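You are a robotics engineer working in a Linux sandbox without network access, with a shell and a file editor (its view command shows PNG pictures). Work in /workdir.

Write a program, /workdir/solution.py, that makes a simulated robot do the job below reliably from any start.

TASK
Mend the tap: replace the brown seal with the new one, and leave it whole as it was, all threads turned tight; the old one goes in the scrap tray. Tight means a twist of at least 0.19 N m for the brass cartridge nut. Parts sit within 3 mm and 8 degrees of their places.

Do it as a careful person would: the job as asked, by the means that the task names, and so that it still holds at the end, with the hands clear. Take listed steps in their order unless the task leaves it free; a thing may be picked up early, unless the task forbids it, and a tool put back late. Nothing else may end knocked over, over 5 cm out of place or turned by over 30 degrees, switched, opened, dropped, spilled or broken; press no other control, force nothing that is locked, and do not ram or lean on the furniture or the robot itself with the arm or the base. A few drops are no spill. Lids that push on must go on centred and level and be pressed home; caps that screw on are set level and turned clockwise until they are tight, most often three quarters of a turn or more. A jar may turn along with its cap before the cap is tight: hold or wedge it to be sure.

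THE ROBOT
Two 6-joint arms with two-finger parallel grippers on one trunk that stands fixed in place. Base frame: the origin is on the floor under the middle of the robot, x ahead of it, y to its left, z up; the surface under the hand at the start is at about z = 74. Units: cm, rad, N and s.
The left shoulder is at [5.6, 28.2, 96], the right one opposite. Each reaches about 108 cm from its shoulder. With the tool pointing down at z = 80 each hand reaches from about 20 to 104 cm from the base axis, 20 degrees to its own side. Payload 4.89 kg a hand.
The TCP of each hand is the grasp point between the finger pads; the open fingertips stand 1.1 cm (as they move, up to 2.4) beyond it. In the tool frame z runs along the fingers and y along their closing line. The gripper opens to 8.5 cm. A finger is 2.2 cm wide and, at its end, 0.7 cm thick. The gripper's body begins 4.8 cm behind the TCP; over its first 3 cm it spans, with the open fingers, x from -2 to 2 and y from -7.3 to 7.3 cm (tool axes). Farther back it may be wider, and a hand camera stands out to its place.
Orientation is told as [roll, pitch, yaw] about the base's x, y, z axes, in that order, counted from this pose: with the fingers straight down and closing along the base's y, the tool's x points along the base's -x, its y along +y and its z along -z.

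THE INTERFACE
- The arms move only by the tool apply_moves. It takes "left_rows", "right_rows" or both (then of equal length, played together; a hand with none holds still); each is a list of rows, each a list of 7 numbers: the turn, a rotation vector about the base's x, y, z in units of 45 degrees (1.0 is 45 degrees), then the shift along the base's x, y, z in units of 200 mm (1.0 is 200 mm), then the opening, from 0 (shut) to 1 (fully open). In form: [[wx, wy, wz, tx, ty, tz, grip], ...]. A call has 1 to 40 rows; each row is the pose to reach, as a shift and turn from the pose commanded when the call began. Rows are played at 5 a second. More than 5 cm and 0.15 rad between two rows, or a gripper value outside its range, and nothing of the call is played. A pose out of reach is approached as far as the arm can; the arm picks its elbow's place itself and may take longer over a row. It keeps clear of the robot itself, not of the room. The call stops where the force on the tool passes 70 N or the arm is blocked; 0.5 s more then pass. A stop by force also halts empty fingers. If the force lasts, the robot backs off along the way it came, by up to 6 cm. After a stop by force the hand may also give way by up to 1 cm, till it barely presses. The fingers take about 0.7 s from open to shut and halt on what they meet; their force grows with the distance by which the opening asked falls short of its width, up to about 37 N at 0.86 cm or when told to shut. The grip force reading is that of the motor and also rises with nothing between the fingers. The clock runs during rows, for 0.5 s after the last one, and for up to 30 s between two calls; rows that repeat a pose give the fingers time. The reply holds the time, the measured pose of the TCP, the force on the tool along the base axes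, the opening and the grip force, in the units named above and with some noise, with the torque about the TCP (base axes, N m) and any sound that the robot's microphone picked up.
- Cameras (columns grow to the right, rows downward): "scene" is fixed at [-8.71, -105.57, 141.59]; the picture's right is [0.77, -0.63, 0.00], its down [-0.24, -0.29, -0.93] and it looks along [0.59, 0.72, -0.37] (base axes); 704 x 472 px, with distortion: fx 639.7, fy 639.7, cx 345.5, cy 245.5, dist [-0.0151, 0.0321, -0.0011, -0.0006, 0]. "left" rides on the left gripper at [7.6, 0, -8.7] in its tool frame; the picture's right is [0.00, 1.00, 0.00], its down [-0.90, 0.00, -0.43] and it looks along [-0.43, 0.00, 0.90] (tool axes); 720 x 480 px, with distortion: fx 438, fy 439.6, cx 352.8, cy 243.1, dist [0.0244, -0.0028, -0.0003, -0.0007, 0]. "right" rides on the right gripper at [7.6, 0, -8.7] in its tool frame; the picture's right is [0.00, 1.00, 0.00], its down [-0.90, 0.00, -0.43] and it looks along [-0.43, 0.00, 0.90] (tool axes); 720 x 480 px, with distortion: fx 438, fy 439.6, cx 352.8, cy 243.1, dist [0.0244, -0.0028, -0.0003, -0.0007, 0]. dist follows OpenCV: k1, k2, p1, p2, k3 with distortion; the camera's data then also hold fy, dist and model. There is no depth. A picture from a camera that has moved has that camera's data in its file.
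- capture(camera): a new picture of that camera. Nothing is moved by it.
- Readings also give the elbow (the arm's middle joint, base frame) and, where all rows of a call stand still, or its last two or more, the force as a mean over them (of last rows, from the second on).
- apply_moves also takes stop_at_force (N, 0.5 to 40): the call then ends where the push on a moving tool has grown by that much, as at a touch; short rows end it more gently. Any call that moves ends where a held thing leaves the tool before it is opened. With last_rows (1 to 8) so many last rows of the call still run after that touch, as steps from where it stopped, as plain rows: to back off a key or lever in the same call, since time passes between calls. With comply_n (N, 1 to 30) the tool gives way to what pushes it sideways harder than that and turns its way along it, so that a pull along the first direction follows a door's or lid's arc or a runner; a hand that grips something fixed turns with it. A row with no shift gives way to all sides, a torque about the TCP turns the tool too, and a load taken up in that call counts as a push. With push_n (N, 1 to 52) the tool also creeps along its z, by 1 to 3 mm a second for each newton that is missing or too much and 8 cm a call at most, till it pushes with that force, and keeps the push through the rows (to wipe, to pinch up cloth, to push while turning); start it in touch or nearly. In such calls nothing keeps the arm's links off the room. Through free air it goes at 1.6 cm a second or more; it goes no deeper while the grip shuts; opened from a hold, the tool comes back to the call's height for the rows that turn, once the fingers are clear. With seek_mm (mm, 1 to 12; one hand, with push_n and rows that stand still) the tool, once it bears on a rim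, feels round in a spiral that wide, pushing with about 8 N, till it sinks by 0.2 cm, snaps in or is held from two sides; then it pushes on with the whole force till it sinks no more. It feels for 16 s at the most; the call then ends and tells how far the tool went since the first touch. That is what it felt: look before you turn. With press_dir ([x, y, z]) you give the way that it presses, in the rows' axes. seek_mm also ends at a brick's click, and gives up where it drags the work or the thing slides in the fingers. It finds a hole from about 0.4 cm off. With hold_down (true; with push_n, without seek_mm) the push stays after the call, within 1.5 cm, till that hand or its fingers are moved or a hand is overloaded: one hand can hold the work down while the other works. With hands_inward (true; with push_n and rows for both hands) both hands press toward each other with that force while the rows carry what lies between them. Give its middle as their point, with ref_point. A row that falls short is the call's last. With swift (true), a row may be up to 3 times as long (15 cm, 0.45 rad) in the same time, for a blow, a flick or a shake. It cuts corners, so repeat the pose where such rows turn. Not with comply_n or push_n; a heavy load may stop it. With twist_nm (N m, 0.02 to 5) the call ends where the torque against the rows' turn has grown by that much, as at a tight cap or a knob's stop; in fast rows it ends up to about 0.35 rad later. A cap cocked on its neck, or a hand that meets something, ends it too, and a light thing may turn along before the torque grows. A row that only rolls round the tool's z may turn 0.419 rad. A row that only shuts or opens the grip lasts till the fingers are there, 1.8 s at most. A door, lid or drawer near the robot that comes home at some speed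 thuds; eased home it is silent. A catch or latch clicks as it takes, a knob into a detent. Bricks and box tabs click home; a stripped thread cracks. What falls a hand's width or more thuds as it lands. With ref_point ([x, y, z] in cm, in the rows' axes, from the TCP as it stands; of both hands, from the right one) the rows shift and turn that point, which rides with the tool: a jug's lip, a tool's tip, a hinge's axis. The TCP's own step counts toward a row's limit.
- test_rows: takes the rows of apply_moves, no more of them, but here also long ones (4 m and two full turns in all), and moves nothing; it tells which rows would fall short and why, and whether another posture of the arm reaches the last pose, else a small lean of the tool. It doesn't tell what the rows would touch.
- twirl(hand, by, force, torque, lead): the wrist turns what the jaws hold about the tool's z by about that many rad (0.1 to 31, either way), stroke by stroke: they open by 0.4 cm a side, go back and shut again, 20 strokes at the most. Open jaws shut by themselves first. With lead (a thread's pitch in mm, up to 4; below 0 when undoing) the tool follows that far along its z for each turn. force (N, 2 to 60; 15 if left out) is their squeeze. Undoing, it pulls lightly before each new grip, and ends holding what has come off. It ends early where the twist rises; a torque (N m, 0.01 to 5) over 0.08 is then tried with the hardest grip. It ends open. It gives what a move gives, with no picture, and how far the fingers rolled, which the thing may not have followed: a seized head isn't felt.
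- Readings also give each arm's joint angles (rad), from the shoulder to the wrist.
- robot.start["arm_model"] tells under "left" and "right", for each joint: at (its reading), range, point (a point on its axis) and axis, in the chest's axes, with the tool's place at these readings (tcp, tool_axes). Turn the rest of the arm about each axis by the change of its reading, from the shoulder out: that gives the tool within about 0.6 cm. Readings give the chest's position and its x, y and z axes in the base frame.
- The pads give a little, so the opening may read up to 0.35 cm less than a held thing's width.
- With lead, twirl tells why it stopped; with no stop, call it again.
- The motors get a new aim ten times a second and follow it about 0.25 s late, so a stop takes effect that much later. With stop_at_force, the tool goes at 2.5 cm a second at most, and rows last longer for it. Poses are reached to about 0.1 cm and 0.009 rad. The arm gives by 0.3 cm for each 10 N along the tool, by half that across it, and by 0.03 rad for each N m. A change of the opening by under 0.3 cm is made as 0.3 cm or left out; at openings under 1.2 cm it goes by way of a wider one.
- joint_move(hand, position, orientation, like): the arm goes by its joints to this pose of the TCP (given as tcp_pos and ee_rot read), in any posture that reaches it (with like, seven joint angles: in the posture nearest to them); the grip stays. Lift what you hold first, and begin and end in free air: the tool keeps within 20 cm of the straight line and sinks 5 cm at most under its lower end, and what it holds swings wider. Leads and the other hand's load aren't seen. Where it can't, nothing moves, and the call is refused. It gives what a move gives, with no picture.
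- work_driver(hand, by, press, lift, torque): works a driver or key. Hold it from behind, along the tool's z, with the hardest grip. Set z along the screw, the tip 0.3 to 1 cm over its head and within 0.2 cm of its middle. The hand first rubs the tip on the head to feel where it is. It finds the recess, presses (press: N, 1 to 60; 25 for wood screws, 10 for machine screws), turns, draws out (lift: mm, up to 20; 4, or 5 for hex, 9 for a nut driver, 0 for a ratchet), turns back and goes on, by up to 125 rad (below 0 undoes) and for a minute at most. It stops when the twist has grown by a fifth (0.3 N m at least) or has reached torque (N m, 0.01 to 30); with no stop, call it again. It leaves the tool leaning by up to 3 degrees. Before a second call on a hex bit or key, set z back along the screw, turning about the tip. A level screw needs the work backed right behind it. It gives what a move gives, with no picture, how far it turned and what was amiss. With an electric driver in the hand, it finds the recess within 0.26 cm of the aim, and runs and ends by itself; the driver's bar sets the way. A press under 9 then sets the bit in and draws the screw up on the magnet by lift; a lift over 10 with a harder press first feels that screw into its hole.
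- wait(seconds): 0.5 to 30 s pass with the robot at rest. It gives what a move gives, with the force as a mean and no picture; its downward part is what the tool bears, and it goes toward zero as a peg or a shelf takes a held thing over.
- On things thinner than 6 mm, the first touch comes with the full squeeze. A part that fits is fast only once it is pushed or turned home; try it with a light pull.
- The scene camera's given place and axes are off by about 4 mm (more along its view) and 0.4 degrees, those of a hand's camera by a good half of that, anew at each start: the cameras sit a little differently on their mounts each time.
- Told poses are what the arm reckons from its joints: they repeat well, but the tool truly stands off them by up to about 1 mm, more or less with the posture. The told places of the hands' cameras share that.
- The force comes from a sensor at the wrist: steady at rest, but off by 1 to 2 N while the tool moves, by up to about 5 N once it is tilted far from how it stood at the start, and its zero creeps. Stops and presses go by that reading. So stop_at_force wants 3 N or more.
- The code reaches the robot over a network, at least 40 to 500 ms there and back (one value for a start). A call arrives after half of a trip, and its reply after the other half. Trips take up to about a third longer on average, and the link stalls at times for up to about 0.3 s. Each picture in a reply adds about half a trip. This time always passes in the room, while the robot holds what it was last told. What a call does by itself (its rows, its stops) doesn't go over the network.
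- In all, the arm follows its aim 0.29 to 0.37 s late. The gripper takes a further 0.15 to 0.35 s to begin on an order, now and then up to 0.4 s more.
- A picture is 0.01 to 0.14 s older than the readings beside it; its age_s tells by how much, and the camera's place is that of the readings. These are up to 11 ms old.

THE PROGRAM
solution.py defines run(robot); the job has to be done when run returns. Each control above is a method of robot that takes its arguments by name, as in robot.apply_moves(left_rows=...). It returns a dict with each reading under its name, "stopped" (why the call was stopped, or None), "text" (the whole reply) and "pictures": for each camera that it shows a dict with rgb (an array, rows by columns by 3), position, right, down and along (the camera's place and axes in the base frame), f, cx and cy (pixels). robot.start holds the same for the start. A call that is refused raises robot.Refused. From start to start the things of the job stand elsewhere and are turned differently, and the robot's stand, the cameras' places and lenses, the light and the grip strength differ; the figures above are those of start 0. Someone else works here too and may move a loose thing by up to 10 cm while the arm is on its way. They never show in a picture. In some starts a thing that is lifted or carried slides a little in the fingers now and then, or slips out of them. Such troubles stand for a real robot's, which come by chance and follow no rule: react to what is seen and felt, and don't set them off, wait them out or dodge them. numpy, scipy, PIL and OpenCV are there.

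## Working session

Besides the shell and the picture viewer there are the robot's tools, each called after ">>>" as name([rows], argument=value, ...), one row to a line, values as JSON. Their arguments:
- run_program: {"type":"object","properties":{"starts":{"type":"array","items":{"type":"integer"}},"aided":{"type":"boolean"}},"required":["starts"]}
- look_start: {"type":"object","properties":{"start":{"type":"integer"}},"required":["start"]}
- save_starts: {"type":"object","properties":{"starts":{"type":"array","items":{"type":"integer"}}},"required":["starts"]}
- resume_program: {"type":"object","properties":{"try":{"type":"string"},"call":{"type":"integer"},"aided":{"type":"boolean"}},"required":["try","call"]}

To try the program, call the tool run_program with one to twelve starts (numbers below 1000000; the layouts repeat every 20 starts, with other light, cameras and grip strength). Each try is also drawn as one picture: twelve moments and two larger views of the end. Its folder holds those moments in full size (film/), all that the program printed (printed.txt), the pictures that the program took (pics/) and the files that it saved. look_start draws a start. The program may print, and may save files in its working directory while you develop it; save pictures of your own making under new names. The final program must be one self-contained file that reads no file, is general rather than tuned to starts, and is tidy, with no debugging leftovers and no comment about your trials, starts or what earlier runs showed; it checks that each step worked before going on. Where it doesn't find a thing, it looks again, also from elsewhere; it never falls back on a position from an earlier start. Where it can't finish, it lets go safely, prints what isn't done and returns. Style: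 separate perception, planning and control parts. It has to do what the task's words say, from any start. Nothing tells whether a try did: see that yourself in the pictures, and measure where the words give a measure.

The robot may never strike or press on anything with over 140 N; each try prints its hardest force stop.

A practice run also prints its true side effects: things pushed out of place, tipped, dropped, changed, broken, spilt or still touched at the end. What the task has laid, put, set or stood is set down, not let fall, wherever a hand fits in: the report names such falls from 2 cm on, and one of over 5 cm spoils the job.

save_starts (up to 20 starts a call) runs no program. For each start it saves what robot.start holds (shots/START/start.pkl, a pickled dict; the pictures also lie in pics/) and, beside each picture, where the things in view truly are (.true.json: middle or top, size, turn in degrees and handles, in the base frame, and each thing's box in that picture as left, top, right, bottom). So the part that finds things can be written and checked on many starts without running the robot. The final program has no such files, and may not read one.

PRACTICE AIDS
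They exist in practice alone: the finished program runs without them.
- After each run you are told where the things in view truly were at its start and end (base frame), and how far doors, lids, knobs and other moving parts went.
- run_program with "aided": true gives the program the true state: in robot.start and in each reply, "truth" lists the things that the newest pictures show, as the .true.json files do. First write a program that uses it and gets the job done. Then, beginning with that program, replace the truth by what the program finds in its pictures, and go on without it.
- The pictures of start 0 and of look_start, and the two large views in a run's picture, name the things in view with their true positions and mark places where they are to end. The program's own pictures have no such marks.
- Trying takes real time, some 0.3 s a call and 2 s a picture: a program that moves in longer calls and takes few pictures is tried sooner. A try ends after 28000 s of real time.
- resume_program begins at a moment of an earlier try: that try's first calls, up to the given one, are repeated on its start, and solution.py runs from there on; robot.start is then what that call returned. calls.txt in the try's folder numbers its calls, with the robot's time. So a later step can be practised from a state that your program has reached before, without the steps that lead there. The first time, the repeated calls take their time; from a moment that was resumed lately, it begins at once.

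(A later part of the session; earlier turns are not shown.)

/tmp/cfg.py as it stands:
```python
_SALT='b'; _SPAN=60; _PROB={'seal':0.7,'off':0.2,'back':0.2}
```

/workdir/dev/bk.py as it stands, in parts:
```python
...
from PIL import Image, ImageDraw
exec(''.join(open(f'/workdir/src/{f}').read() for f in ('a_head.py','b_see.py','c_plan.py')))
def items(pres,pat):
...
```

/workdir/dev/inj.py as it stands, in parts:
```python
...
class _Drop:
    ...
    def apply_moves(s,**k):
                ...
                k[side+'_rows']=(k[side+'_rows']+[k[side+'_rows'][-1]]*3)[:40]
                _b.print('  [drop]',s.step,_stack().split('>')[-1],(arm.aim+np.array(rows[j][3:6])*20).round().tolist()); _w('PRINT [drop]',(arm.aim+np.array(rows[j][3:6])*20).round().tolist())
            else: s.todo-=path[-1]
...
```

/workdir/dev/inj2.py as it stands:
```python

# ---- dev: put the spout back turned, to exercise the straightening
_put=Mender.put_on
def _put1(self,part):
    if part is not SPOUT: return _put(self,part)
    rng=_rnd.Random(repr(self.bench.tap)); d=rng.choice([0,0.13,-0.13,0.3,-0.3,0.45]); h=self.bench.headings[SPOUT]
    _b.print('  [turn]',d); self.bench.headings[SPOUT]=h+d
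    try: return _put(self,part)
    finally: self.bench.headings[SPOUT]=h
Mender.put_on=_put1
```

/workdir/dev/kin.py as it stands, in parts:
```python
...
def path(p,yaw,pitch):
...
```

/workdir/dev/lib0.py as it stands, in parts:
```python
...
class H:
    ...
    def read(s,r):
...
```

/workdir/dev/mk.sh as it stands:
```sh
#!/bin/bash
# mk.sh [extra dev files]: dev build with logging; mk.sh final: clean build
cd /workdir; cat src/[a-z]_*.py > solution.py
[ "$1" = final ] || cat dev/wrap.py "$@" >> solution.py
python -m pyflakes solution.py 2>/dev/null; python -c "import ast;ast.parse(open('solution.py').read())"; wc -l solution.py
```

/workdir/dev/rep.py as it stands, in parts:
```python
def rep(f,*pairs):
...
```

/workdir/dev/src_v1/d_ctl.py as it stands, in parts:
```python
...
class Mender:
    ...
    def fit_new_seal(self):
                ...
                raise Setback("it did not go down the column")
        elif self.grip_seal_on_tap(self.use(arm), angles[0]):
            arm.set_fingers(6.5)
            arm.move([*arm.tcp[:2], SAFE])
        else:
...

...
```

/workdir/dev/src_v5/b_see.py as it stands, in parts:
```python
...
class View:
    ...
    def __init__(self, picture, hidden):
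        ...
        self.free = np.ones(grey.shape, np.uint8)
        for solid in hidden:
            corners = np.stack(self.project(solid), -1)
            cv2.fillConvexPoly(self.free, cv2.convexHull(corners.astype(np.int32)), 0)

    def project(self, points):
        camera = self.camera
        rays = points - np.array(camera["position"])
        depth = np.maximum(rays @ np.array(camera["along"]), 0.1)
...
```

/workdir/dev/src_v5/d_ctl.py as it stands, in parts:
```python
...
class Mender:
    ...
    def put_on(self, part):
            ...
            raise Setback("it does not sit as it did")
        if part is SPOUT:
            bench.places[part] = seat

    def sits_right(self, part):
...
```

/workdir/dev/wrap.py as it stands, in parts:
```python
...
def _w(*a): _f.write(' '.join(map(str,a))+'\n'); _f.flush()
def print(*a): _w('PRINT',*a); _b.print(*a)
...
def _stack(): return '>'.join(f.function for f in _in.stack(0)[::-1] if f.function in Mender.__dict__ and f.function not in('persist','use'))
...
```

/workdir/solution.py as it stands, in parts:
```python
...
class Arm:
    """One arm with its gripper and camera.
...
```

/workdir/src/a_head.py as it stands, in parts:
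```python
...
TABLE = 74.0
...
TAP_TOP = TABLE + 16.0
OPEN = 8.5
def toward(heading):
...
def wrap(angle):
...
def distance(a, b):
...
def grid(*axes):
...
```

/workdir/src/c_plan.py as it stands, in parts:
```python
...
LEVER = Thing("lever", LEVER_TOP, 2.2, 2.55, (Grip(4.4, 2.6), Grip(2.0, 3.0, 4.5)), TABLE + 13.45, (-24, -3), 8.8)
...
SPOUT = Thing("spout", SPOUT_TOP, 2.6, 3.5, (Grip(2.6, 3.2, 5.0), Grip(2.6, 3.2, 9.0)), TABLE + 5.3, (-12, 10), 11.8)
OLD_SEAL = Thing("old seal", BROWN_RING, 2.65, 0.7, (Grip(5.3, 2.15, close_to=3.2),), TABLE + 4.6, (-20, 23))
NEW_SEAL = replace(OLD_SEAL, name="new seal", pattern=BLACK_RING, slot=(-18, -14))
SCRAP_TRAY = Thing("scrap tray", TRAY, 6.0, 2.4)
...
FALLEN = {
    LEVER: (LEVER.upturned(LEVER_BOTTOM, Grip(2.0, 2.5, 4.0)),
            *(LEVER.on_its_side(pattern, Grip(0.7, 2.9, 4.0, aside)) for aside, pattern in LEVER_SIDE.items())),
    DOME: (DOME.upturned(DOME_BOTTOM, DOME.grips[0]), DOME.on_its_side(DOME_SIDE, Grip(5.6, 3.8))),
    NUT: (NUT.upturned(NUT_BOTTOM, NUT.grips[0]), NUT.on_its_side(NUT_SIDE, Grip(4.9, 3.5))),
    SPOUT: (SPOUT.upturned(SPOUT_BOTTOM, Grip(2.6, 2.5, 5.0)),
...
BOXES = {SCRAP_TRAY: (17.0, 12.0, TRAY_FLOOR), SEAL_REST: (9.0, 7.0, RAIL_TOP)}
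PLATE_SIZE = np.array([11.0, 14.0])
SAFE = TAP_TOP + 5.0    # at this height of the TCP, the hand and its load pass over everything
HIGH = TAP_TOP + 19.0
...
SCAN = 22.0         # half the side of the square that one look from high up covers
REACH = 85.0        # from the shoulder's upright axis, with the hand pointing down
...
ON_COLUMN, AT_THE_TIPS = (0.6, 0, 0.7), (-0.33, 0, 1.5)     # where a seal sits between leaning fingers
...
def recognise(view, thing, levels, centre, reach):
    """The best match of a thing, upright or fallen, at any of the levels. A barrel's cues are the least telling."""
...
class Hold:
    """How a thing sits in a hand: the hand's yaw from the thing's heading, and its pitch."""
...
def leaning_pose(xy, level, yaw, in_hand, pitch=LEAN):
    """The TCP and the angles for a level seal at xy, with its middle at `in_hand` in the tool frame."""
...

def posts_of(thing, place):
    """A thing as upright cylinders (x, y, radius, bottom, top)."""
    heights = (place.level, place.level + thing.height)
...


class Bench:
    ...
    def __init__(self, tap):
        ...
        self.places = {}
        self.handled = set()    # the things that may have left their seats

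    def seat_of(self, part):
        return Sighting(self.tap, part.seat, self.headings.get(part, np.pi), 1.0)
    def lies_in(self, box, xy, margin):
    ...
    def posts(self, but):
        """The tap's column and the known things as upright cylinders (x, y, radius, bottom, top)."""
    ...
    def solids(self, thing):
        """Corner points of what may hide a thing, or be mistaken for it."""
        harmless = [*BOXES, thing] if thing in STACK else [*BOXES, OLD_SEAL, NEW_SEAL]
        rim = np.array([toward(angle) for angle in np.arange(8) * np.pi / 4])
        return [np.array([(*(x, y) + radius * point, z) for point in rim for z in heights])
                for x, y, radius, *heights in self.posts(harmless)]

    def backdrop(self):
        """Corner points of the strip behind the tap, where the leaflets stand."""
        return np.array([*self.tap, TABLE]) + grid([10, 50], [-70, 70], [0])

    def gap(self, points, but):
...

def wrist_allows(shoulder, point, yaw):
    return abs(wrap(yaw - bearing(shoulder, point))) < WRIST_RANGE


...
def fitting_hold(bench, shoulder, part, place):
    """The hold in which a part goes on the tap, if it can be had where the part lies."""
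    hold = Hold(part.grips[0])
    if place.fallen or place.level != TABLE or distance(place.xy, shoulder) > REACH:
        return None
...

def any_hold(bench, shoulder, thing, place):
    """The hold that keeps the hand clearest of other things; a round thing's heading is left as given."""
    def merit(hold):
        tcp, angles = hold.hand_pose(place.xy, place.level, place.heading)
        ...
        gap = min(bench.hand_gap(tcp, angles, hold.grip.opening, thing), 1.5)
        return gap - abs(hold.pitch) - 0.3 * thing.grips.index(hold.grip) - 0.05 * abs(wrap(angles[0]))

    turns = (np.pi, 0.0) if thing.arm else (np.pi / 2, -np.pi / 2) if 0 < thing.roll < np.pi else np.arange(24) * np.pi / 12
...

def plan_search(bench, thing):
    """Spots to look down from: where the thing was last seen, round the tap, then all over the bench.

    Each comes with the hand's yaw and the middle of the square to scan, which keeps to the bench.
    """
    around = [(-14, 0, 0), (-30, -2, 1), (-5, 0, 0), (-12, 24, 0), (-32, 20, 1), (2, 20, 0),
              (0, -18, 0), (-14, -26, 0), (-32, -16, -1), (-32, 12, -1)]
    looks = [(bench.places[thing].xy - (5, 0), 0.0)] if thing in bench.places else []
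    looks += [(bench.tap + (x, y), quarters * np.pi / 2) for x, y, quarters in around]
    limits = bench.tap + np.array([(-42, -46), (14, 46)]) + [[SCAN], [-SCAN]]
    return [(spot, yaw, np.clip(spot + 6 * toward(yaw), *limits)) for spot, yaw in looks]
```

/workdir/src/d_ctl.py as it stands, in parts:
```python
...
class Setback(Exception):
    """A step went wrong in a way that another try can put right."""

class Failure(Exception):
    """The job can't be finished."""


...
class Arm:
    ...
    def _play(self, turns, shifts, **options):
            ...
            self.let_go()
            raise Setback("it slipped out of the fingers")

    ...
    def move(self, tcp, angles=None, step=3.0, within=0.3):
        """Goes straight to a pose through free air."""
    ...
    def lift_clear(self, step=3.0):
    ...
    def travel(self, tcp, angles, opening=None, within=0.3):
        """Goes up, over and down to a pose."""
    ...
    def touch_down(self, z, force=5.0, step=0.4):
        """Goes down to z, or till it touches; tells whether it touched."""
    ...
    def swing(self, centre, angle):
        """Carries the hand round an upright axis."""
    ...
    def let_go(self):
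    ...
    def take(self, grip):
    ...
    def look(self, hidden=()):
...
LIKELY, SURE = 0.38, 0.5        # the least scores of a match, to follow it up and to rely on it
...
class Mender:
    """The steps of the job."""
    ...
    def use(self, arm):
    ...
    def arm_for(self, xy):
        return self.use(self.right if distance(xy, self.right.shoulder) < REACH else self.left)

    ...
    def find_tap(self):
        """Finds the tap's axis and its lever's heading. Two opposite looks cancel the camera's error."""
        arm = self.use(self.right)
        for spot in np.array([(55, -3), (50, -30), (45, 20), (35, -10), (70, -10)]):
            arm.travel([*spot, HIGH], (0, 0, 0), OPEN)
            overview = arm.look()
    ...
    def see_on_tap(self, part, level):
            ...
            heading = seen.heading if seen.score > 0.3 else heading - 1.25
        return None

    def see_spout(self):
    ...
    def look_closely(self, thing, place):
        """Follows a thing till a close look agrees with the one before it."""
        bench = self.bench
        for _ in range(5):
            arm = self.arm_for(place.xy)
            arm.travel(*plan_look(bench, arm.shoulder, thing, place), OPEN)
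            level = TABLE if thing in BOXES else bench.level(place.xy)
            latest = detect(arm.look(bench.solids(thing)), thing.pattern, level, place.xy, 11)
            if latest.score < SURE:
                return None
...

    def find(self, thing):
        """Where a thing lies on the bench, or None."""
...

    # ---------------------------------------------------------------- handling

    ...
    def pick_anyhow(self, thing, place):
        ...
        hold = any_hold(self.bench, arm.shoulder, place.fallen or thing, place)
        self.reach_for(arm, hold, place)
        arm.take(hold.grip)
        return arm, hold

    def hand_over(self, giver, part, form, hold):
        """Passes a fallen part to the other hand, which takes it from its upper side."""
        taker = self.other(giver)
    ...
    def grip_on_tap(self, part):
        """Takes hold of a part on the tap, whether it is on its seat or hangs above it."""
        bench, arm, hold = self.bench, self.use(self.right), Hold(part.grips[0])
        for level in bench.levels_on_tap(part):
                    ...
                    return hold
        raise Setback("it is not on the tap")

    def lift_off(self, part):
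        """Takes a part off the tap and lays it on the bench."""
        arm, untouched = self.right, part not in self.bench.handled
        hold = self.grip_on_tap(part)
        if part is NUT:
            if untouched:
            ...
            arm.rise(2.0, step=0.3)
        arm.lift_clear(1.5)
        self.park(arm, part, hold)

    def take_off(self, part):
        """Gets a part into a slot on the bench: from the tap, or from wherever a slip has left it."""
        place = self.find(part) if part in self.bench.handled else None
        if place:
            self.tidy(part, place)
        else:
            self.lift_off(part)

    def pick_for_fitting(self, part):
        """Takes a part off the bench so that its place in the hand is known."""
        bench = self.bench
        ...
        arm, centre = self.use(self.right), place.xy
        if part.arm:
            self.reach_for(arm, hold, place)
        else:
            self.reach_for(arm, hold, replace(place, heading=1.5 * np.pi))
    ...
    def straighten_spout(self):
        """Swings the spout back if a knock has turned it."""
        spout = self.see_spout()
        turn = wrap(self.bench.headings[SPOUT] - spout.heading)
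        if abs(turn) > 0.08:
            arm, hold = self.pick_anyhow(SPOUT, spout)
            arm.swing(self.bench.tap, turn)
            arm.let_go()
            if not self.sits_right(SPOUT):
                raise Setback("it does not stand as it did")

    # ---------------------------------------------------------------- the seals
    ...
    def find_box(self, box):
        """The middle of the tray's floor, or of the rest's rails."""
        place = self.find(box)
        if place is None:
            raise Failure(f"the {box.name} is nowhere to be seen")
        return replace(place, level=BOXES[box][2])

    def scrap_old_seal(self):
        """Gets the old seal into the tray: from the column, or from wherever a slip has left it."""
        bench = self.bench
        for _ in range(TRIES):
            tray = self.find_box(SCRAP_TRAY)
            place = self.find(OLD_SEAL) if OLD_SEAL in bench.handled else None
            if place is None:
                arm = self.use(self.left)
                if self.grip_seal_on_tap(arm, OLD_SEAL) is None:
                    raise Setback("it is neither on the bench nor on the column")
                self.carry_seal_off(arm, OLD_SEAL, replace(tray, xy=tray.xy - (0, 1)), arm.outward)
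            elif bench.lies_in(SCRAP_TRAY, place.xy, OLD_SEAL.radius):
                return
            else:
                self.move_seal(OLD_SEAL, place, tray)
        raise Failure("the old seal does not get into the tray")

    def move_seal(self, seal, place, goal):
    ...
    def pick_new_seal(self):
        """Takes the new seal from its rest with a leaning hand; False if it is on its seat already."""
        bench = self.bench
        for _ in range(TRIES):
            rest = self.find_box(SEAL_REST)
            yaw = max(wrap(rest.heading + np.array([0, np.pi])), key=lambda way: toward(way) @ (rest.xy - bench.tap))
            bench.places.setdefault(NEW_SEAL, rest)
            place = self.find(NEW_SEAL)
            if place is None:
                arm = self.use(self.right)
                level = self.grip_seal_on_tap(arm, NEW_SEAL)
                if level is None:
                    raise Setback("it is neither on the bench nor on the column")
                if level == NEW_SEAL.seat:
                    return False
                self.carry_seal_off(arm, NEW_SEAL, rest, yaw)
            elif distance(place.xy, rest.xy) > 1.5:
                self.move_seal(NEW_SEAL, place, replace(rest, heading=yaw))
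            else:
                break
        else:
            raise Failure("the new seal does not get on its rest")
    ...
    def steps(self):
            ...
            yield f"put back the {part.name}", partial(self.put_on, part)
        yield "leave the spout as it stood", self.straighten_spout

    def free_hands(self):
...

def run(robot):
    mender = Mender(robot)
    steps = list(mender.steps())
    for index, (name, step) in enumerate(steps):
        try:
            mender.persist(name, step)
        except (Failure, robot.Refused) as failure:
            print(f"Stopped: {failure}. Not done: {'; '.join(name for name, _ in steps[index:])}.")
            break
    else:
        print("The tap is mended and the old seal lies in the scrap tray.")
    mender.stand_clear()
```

```bash
cd /workdir && cat > /tmp/e.py <<'E'
import sys,re; sys.path.insert(0,'dev')
from rep import rep
rep('b_see.py',
'''        for solid in hidden:
            corners = np.stack(self.project(solid), -1)
            cv2.fillConvexPoly(self.free, cv2.convexHull(corners.astype(np.int32)), 0)
''','''        for solid in hidden:
            self.hide(solid)

    def hide(self, solid):
        corners = np.stack(self.project(solid), -1)
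        cv2.fillConvexPoly(self.free, cv2.convexHull(corners.astype(np.int32)), 0)
''')
rep('c_plan.py',
'''def posts_of(thing, place):
''','''def cylinder(x, y, radius, *heights):
    return np.array([(*(x, y) + radius * toward(angle), z) for angle in np.arange(8) * np.pi / 4 for z in heights])


def posts_of(thing, place):
''',
'''        rim = np.array([toward(angle) for angle in np.arange(8) * np.pi / 4])
        return [np.array([(*(x, y) + radius * point, z) for point in rim for z in heights])
                for x, y, radius, *heights in self.posts(harmless)]

    def backdrop(self):
        """Corner points of the strip behind the tap, where the leaflets stand."""
        return np.array([*self.tap, TABLE]) + grid([10, 50], [-70, 70], [0])
''','''        return [cylinder(*post) for post in self.posts(harmless)]

    def surroundings(self, depth):
        """Corner points of tiles that cover the floor before the bench, and all from `depth` behind the tap."""
        corners = grid([FRONT - 40, FRONT - 20, depth, depth + 20], np.arange(-80, 80, 20), [0])
        return [np.array([*self.tap, TABLE]) + corner + grid([0, 20], [0, 20], [0]) for corner in corners]
''',
'''        self.handled = set()    # the things that may have left their seats
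''','''        self.handled = set()    # the things that may have left their seats
        self.misses = []        # the grips and yaws that have failed since a thing was last picked up
''',
'''SAFE = TAP_TOP + 5.0 ''','''FRONT, BACK = -42.0, 7.0    # from the tap along x: the bench's front edge, and where leaflets may stand
SAFE = TAP_TOP + 5.0 ''',
'''def wrist_allows(shoulder, point, yaw):
''','''def in_reach(shoulder, xy):
    """Whether an arm can work at xy; close to the other shoulder, the arms would meet."""
    return distance(xy, shoulder) < REACH and distance(xy, shoulder * (1, -1)) > 27


def wrist_allows(shoulder, point, yaw):
''',
'''place.level != TABLE or distance(place.xy, shoulder) > REACH:''','''place.level != TABLE or not in_reach(shoulder, place.xy):''',
'''    """The hold that keeps the hand clearest of other things; a round thing's heading is left as given."""
''','''    """The hold that keeps the hand clearest of other things and has failed the least."""
''',
'''        return gap - abs(hold.pitch) - 0.3 * thing.grips.index(hold.grip) - 0.05 * abs(wrap(angles[0]))
''','''        misses = sum(grip == hold.grip and abs(np.sin(yaw - angles[0])) < 0.45 for grip, yaw in bench.misses)
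        return gap - misses - abs(hold.pitch) - 0.3 * thing.grips.index(hold.grip) - 0.05 * abs(wrap(angles[0]))
''')
s=open('src/c_plan.py').read()
s=s[:s.index('def plan_search')]+'''def plan_search(bench, thing):
    """Where to look down from: where the thing was last seen, round the tap, all over the bench, and last behind.

    Each look is a spot, the hand's yaw, the middle of the square to scan, and how far behind the tap to scan it.
    """
    around = [(-14, 0, 0), (-30, -2, 1), (-5, 0, 0), (-12, 24, 0), (-32, 20, 1), (2, 20, 0),
              (0, -18, 0), (-14, -26, 0), (-32, -16, -1), (-32, 12, -1)]
    looks = [(*bench.places[thing].xy - bench.tap - (5, 0), 0, BACK)] if thing in bench.places else []
    looks += [(*look, BACK) for look in around] + [(3, y, 0, BACK + 14) for y in (8, -8, 26, -26)]
    for x, y, quarters, depth in looks:
        yaw = quarters * np.pi / 2
        middle = np.clip((x, y) + 6 * toward(yaw), (FRONT + SCAN, SCAN - 46), (BACK + 12 - SCAN, 46 - SCAN))
        yield bench.tap + (x, y), yaw, bench.tap + middle, depth


'''
open('src/c_plan.py','w').write(s)
s=open('src/d_ctl.py').read()
a=s.index('    def find(self, thing):'); b=s.index('    # ---------------------------------------------------------------- handling')
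s=s[:a]+'''    def follow_up(self, thing, guess):
        """Checks a match from high up; None if it was false. A picture on a leaflet fails in a survey."""
        behind = guess.xy[0] > self.bench.tap[0] + BACK and thing not in BOXES
        if thing in FALLEN or behind:
            place = self.make_out(thing, guess)
            if place.score < LIKELY and behind:
                return None
            if place.score > LIKELY and thing in FALLEN and (place.fallen or place.level != TABLE):
                return place
        return self.look_closely(thing, guess)

    def find(self, thing):
        """Where a thing lies on the bench."""
        bench, decoys = self.bench, []
        if thing in bench.places and (place := self.look_closely(thing, bench.places[thing])):
            return place
        for spot, yaw, middle, depth in plan_search(bench, thing):
            arm = self.arm_for(spot)
            arm.travel([*spot, HIGH - 4], (yaw, 0, 0), OPEN)
            view = arm.look(bench.solids(thing) + decoys + ([] if thing in BOXES else bench.surroundings(depth)))
            for _ in range(3):
                guess = recognise(view, thing, [TABLE + (0 if thing in BOXES else 0.5)], middle, SCAN)
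                if guess.score < LIKELY:
                    break
                with suppress(Setback):
                    if place := self.follow_up(thing, guess):
                        return place
                decoys.append(cylinder(*guess.xy, thing.radius, TABLE, TABLE + thing.height))
                view.hide(decoys[-1])
        bench.places.pop(thing, None)
        raise Missing(f"the {thing.name} is nowhere to be seen")

'''+s[b:]
open('src/d_ctl.py','w').write(s)
rep('d_ctl.py',
'''class Failure(Exception):
    """The job can't be finished."""
''','''class Missing(Setback):
    """A search of the whole bench did not find a thing."""


class Failure(Exception):
    """A step can't be done, and the job ends there."""


class Lapse(Failure):
    """A step can't be done, but the others can."""
''',
'''self.right if distance(xy, self.right.shoulder) < REACH else self.left''','''self.right if in_reach(self.right.shoulder, xy) else self.left''',
'''        self.reach_for(arm, hold, place)
        arm.take(hold.grip)
        return arm, hold
''','''        self.reach_for(arm, hold, place)
        self.bench.misses.append((hold.grip, arm.angles[0]))
        arm.take(hold.grip)
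        self.bench.misses.clear()
        return arm, hold
''',
'''        """Takes hold of a part on the tap, whether it is on its seat or hangs above it."""
''','''        """Takes hold of a part on the tap, whether it is on its seat or hangs above it; None if it is not there."""
''',
'''        raise Setback("it is not on the tap")
''','''        return None
''',
'''        """Takes a part off the tap and lays it on the bench."""
        arm, untouched = self.right, part not in self.bench.handled
        hold = self.grip_on_tap(part)
''','''        """Takes a part off the tap and lays it on the bench; False if it is not on the tap."""
        arm, untouched = self.right, part not in self.bench.handled
        hold = self.grip_on_tap(part)
        if hold is None:
            return False
''',
'''        arm.lift_clear(1.5)
        self.park(arm, part, hold)

    def take_off''','''        arm.lift_clear(1.5)
        self.park(arm, part, hold)
        return True

    def take_off''',
'''        place = self.find(part) if part in self.bench.handled else None
        if place:
            self.tidy(part, place)
        else:
            self.lift_off(part)
''','''        if not self.lift_off(part):
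            self.tidy(part, self.find(part))
''',
'''            place = self.find(part)
            if place is None:
                self.lift_off(part)
            elif (hold := fitting_hold(bench, self.right.shoulder, part, place)) is None:
                self.tidy(part, place)
            else:
                break
''','''            place = self.find(part)
            if hold := fitting_hold(bench, self.right.shoulder, part, place):
                break
            self.tidy(part, place)
''',
'''        bench = self.bench
        hold, arm, seat = self.pick_for_fitting(part), self.right, bench.seat_of(part)
''','''        bench = self.bench
        if part not in bench.places:
            self.lift_off(part)     # a slip may have left it on the tap
        if part is LEVER:
            self.straighten_spout()
        hold, arm, seat = self.pick_for_fitting(part), self.right, bench.seat_of(part)
''',
'''        if part.arm:
            bench.places[part] = seat
''','''        if part is SPOUT:
            bench.places[part] = seat
''',
'''        spout = self.see_spout()
        turn = wrap(self.bench.headings[SPOUT] - spout.heading)
        if abs(turn) > 0.08:
            arm, hold = self.pick_anyhow(SPOUT, spout)
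            arm.swing(self.bench.tap, turn)
            arm.let_go()
            if not self.sits_right(SPOUT):
                raise Setback("it does not stand as it did")
''','''        arm, hold = self.right, Hold(SPOUT.grips[1])
        for _ in range(3):
            spout = self.see_spout()
            turn = wrap(self.bench.headings[SPOUT] - spout.heading)
            if abs(turn) < 0.08:
                return
            self.reach_for(arm, hold, spout)
            arm.take(hold.grip)
            arm.swing(self.bench.tap, turn)
            arm.let_go()
        raise Setback("the spout does not stay as it stood")
''',
'''        yield "leave the spout as it stood", self.straighten_spout
''','',
'''        place = self.find(box)
        if place is None:
            raise Failure(f"the {box.name} is nowhere to be seen")
        return replace(place, level=BOXES[box][2])
''','''        return replace(self.find(box), level=BOXES[box][2])
''',
'''            place = self.find(OLD_SEAL) if OLD_SEAL in bench.handled else None
            if place is None:
                arm = self.use(self.left)
                if self.grip_seal_on_tap(arm, OLD_SEAL) is None:
                    raise Setback("it is neither on the bench nor on the column")
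                self.carry_seal_off(arm, OLD_SEAL, replace(tray, xy=tray.xy - (0, 1)), arm.outward)
            elif bench.lies_in(SCRAP_TRAY, place.xy, OLD_SEAL.radius):
                return
            else:
                self.move_seal(OLD_SEAL, place, tray)
        raise Failure("the old seal does not get into the tray")
''','''            if OLD_SEAL not in bench.places and self.grip_seal_on_tap(self.use(arm), OLD_SEAL):
                self.carry_seal_off(arm, OLD_SEAL, replace(tray, xy=tray.xy - (0, 1)), arm.outward)
                continue
            if OLD_SEAL not in bench.handled:
                raise Setback("the fingers did not find it")
            try:
                place = self.find(OLD_SEAL)
            except Missing as missing:
                raise Lapse(missing) from None
            if bench.lies_in(SCRAP_TRAY, place.xy, OLD_SEAL.radius):
                return
            self.move_seal(OLD_SEAL, place, tray)
        raise Lapse("it does not stay there")
''',
'''        """Gets the old seal into the tray: from the column, or from wherever a slip has left it."""
        bench = self.bench
''','''        """Gets the old seal into the tray: from the column, or from wherever a slip has left it."""
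        bench, arm = self.bench, self.left
''',
'''        """Takes the new seal from its rest with a leaning hand; False if it is on its seat already."""
        bench = self.bench
''','''        """Takes the new seal from its rest with a leaning hand; False if it is on its seat already."""
        bench, arm = self.bench, self.right
''',
'''            bench.places.setdefault(NEW_SEAL, rest)
            place = self.find(NEW_SEAL)
            if place is None:
                arm = self.use(self.right)
                level = self.grip_seal_on_tap(arm, NEW_SEAL)
                if level is None:
                    raise Setback("it is neither on the bench nor on the column")
                if level == NEW_SEAL.seat:
                    return False
                self.carry_seal_off(arm, NEW_SEAL, rest, yaw)
            elif distance(place.xy, rest.xy) > 1.5:
                self.move_seal(NEW_SEAL, place, replace(rest, heading=yaw))
            else:
                break
''','''            if NEW_SEAL in bench.handled and NEW_SEAL not in bench.places:
                level = self.grip_seal_on_tap(self.use(arm), NEW_SEAL)
                if level == NEW_SEAL.seat:
                    return False
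                if level:
                    self.carry_seal_off(arm, NEW_SEAL, rest, yaw)
            bench.places.setdefault(NEW_SEAL, rest)
            place = self.find(NEW_SEAL)
            if distance(place.xy, rest.xy) < 1.5:
                break
            self.move_seal(NEW_SEAL, place, replace(rest, heading=yaw))
''',
'''        arm = self.use(self.right)
        tcp, angles = leaning_pose(place.xy, rest.level, yaw, AT_THE_TIPS)
''','''        self.use(arm)
        tcp, angles = leaning_pose(place.xy, rest.level, yaw, AT_THE_TIPS)
''')
s=open('src/d_ctl.py').read()
s=s[:s.index('def run(robot):')]+'''def run(robot):
    mender, undone = Mender(robot), []
    steps = list(mender.steps())
    for index, (name, step) in enumerate(steps):
        try:
            mender.persist(name, step)
        except (Failure, robot.Refused) as failure:
            print(f"Could not {name}: {failure}.")
            if not isinstance(failure, Lapse):
                undone += [later for later, _ in steps[index:]]
                break
            undone.append(name)
    mender.stand_clear()
    print(f"Not done: {'; '.join(undone)}." if undone else "The tap is mended and the old seal lies in the scrap tray.")
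'''
open('src/d_ctl.py','w').write(s)
E
python /tmp/e.py; dev/mk.sh final; grep -n 'self.find(\|self.lift_off(\|look_closely(' src/d_ctl.py
```

```text
1297 solution.py
272:    def look_closely(self, thing, place):
305:        return self.look_closely(thing, guess)
310:        if thing in bench.places and (place := self.look_closely(thing, bench.places[thing])):
507:        if not self.lift_off(part):
508:            self.tidy(part, self.find(part))
514:            place = self.find(part)
551:            self.lift_off(part)     # a slip may have left it on the tap
563:            self.lift_off(part)
568:            self.lift_off(part)
626:        return replace(self.find(box), level=BOXES[box][2])
639:                place = self.find(OLD_SEAL)
669:            place = self.find(NEW_SEAL)
```

```bash
cd /workdir && cat > dev/inj3.py <<'E'

# ---- dev fault injection: lets a load fall at a random place of the bench
_lc=Arm.lift_clear; _TH={'step':None,'rng':None}
def _lc1(self,step=3.0):
    _lc(self,step)
    if not self.load or 'hand_over' in _stack(): return
    m=_ST['mender']; rng=_TH['rng']=_TH['rng'] or _rnd.Random(repr(m.bench.tap)+_SALT)
    if _TH['step']==_ST['step']: return
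    _TH['step']=_ST['step']
    if rng.random()>next((v for n,v in _FLING.items() if n in _ST['step']),0): return
    for _ in range(100):
        u=rng.random(); x=rng.uniform(7,12) if u<0.5 else rng.uniform(-38,-30) if u<0.7 else rng.uniform(-30,7)
        xy=m.bench.tap+(x,rng.uniform(-32,36))
        if distance(xy,m.bench.tap)>9 and in_reach(self.shoulder,xy) and distance(xy,self.shoulder)>25: break
    else: return
    self.move([*xy,SAFE]); self.touch_down(86.0,4.0,0.5); _b.print('  [fling]',_ST['step'],(xy-m.bench.tap).round().tolist()); _w('PRINT [drop]',xy.round().tolist())
    self.let_go(); raise Setback('it slipped out of the fingers')
Arm.lift_clear=_lc1
_p2=Mender.persist
def _p3(self,name,step): _ST['mender']=self; return _p2(self,name,step)
Mender.persist=_p3
E
echo "_SALT='c'; _SPAN=60; _PROB={'seal':0.2,'off':0.08,'back':0.08}; _FLING={'seal':0.5,'off':0.13,'back':0.13}" > /tmp/cfg.py; dev/mk.sh /tmp/cfg.py dev/inj.py dev/inj2.py dev/inj3.py
```

```text
1405 solution.py
```

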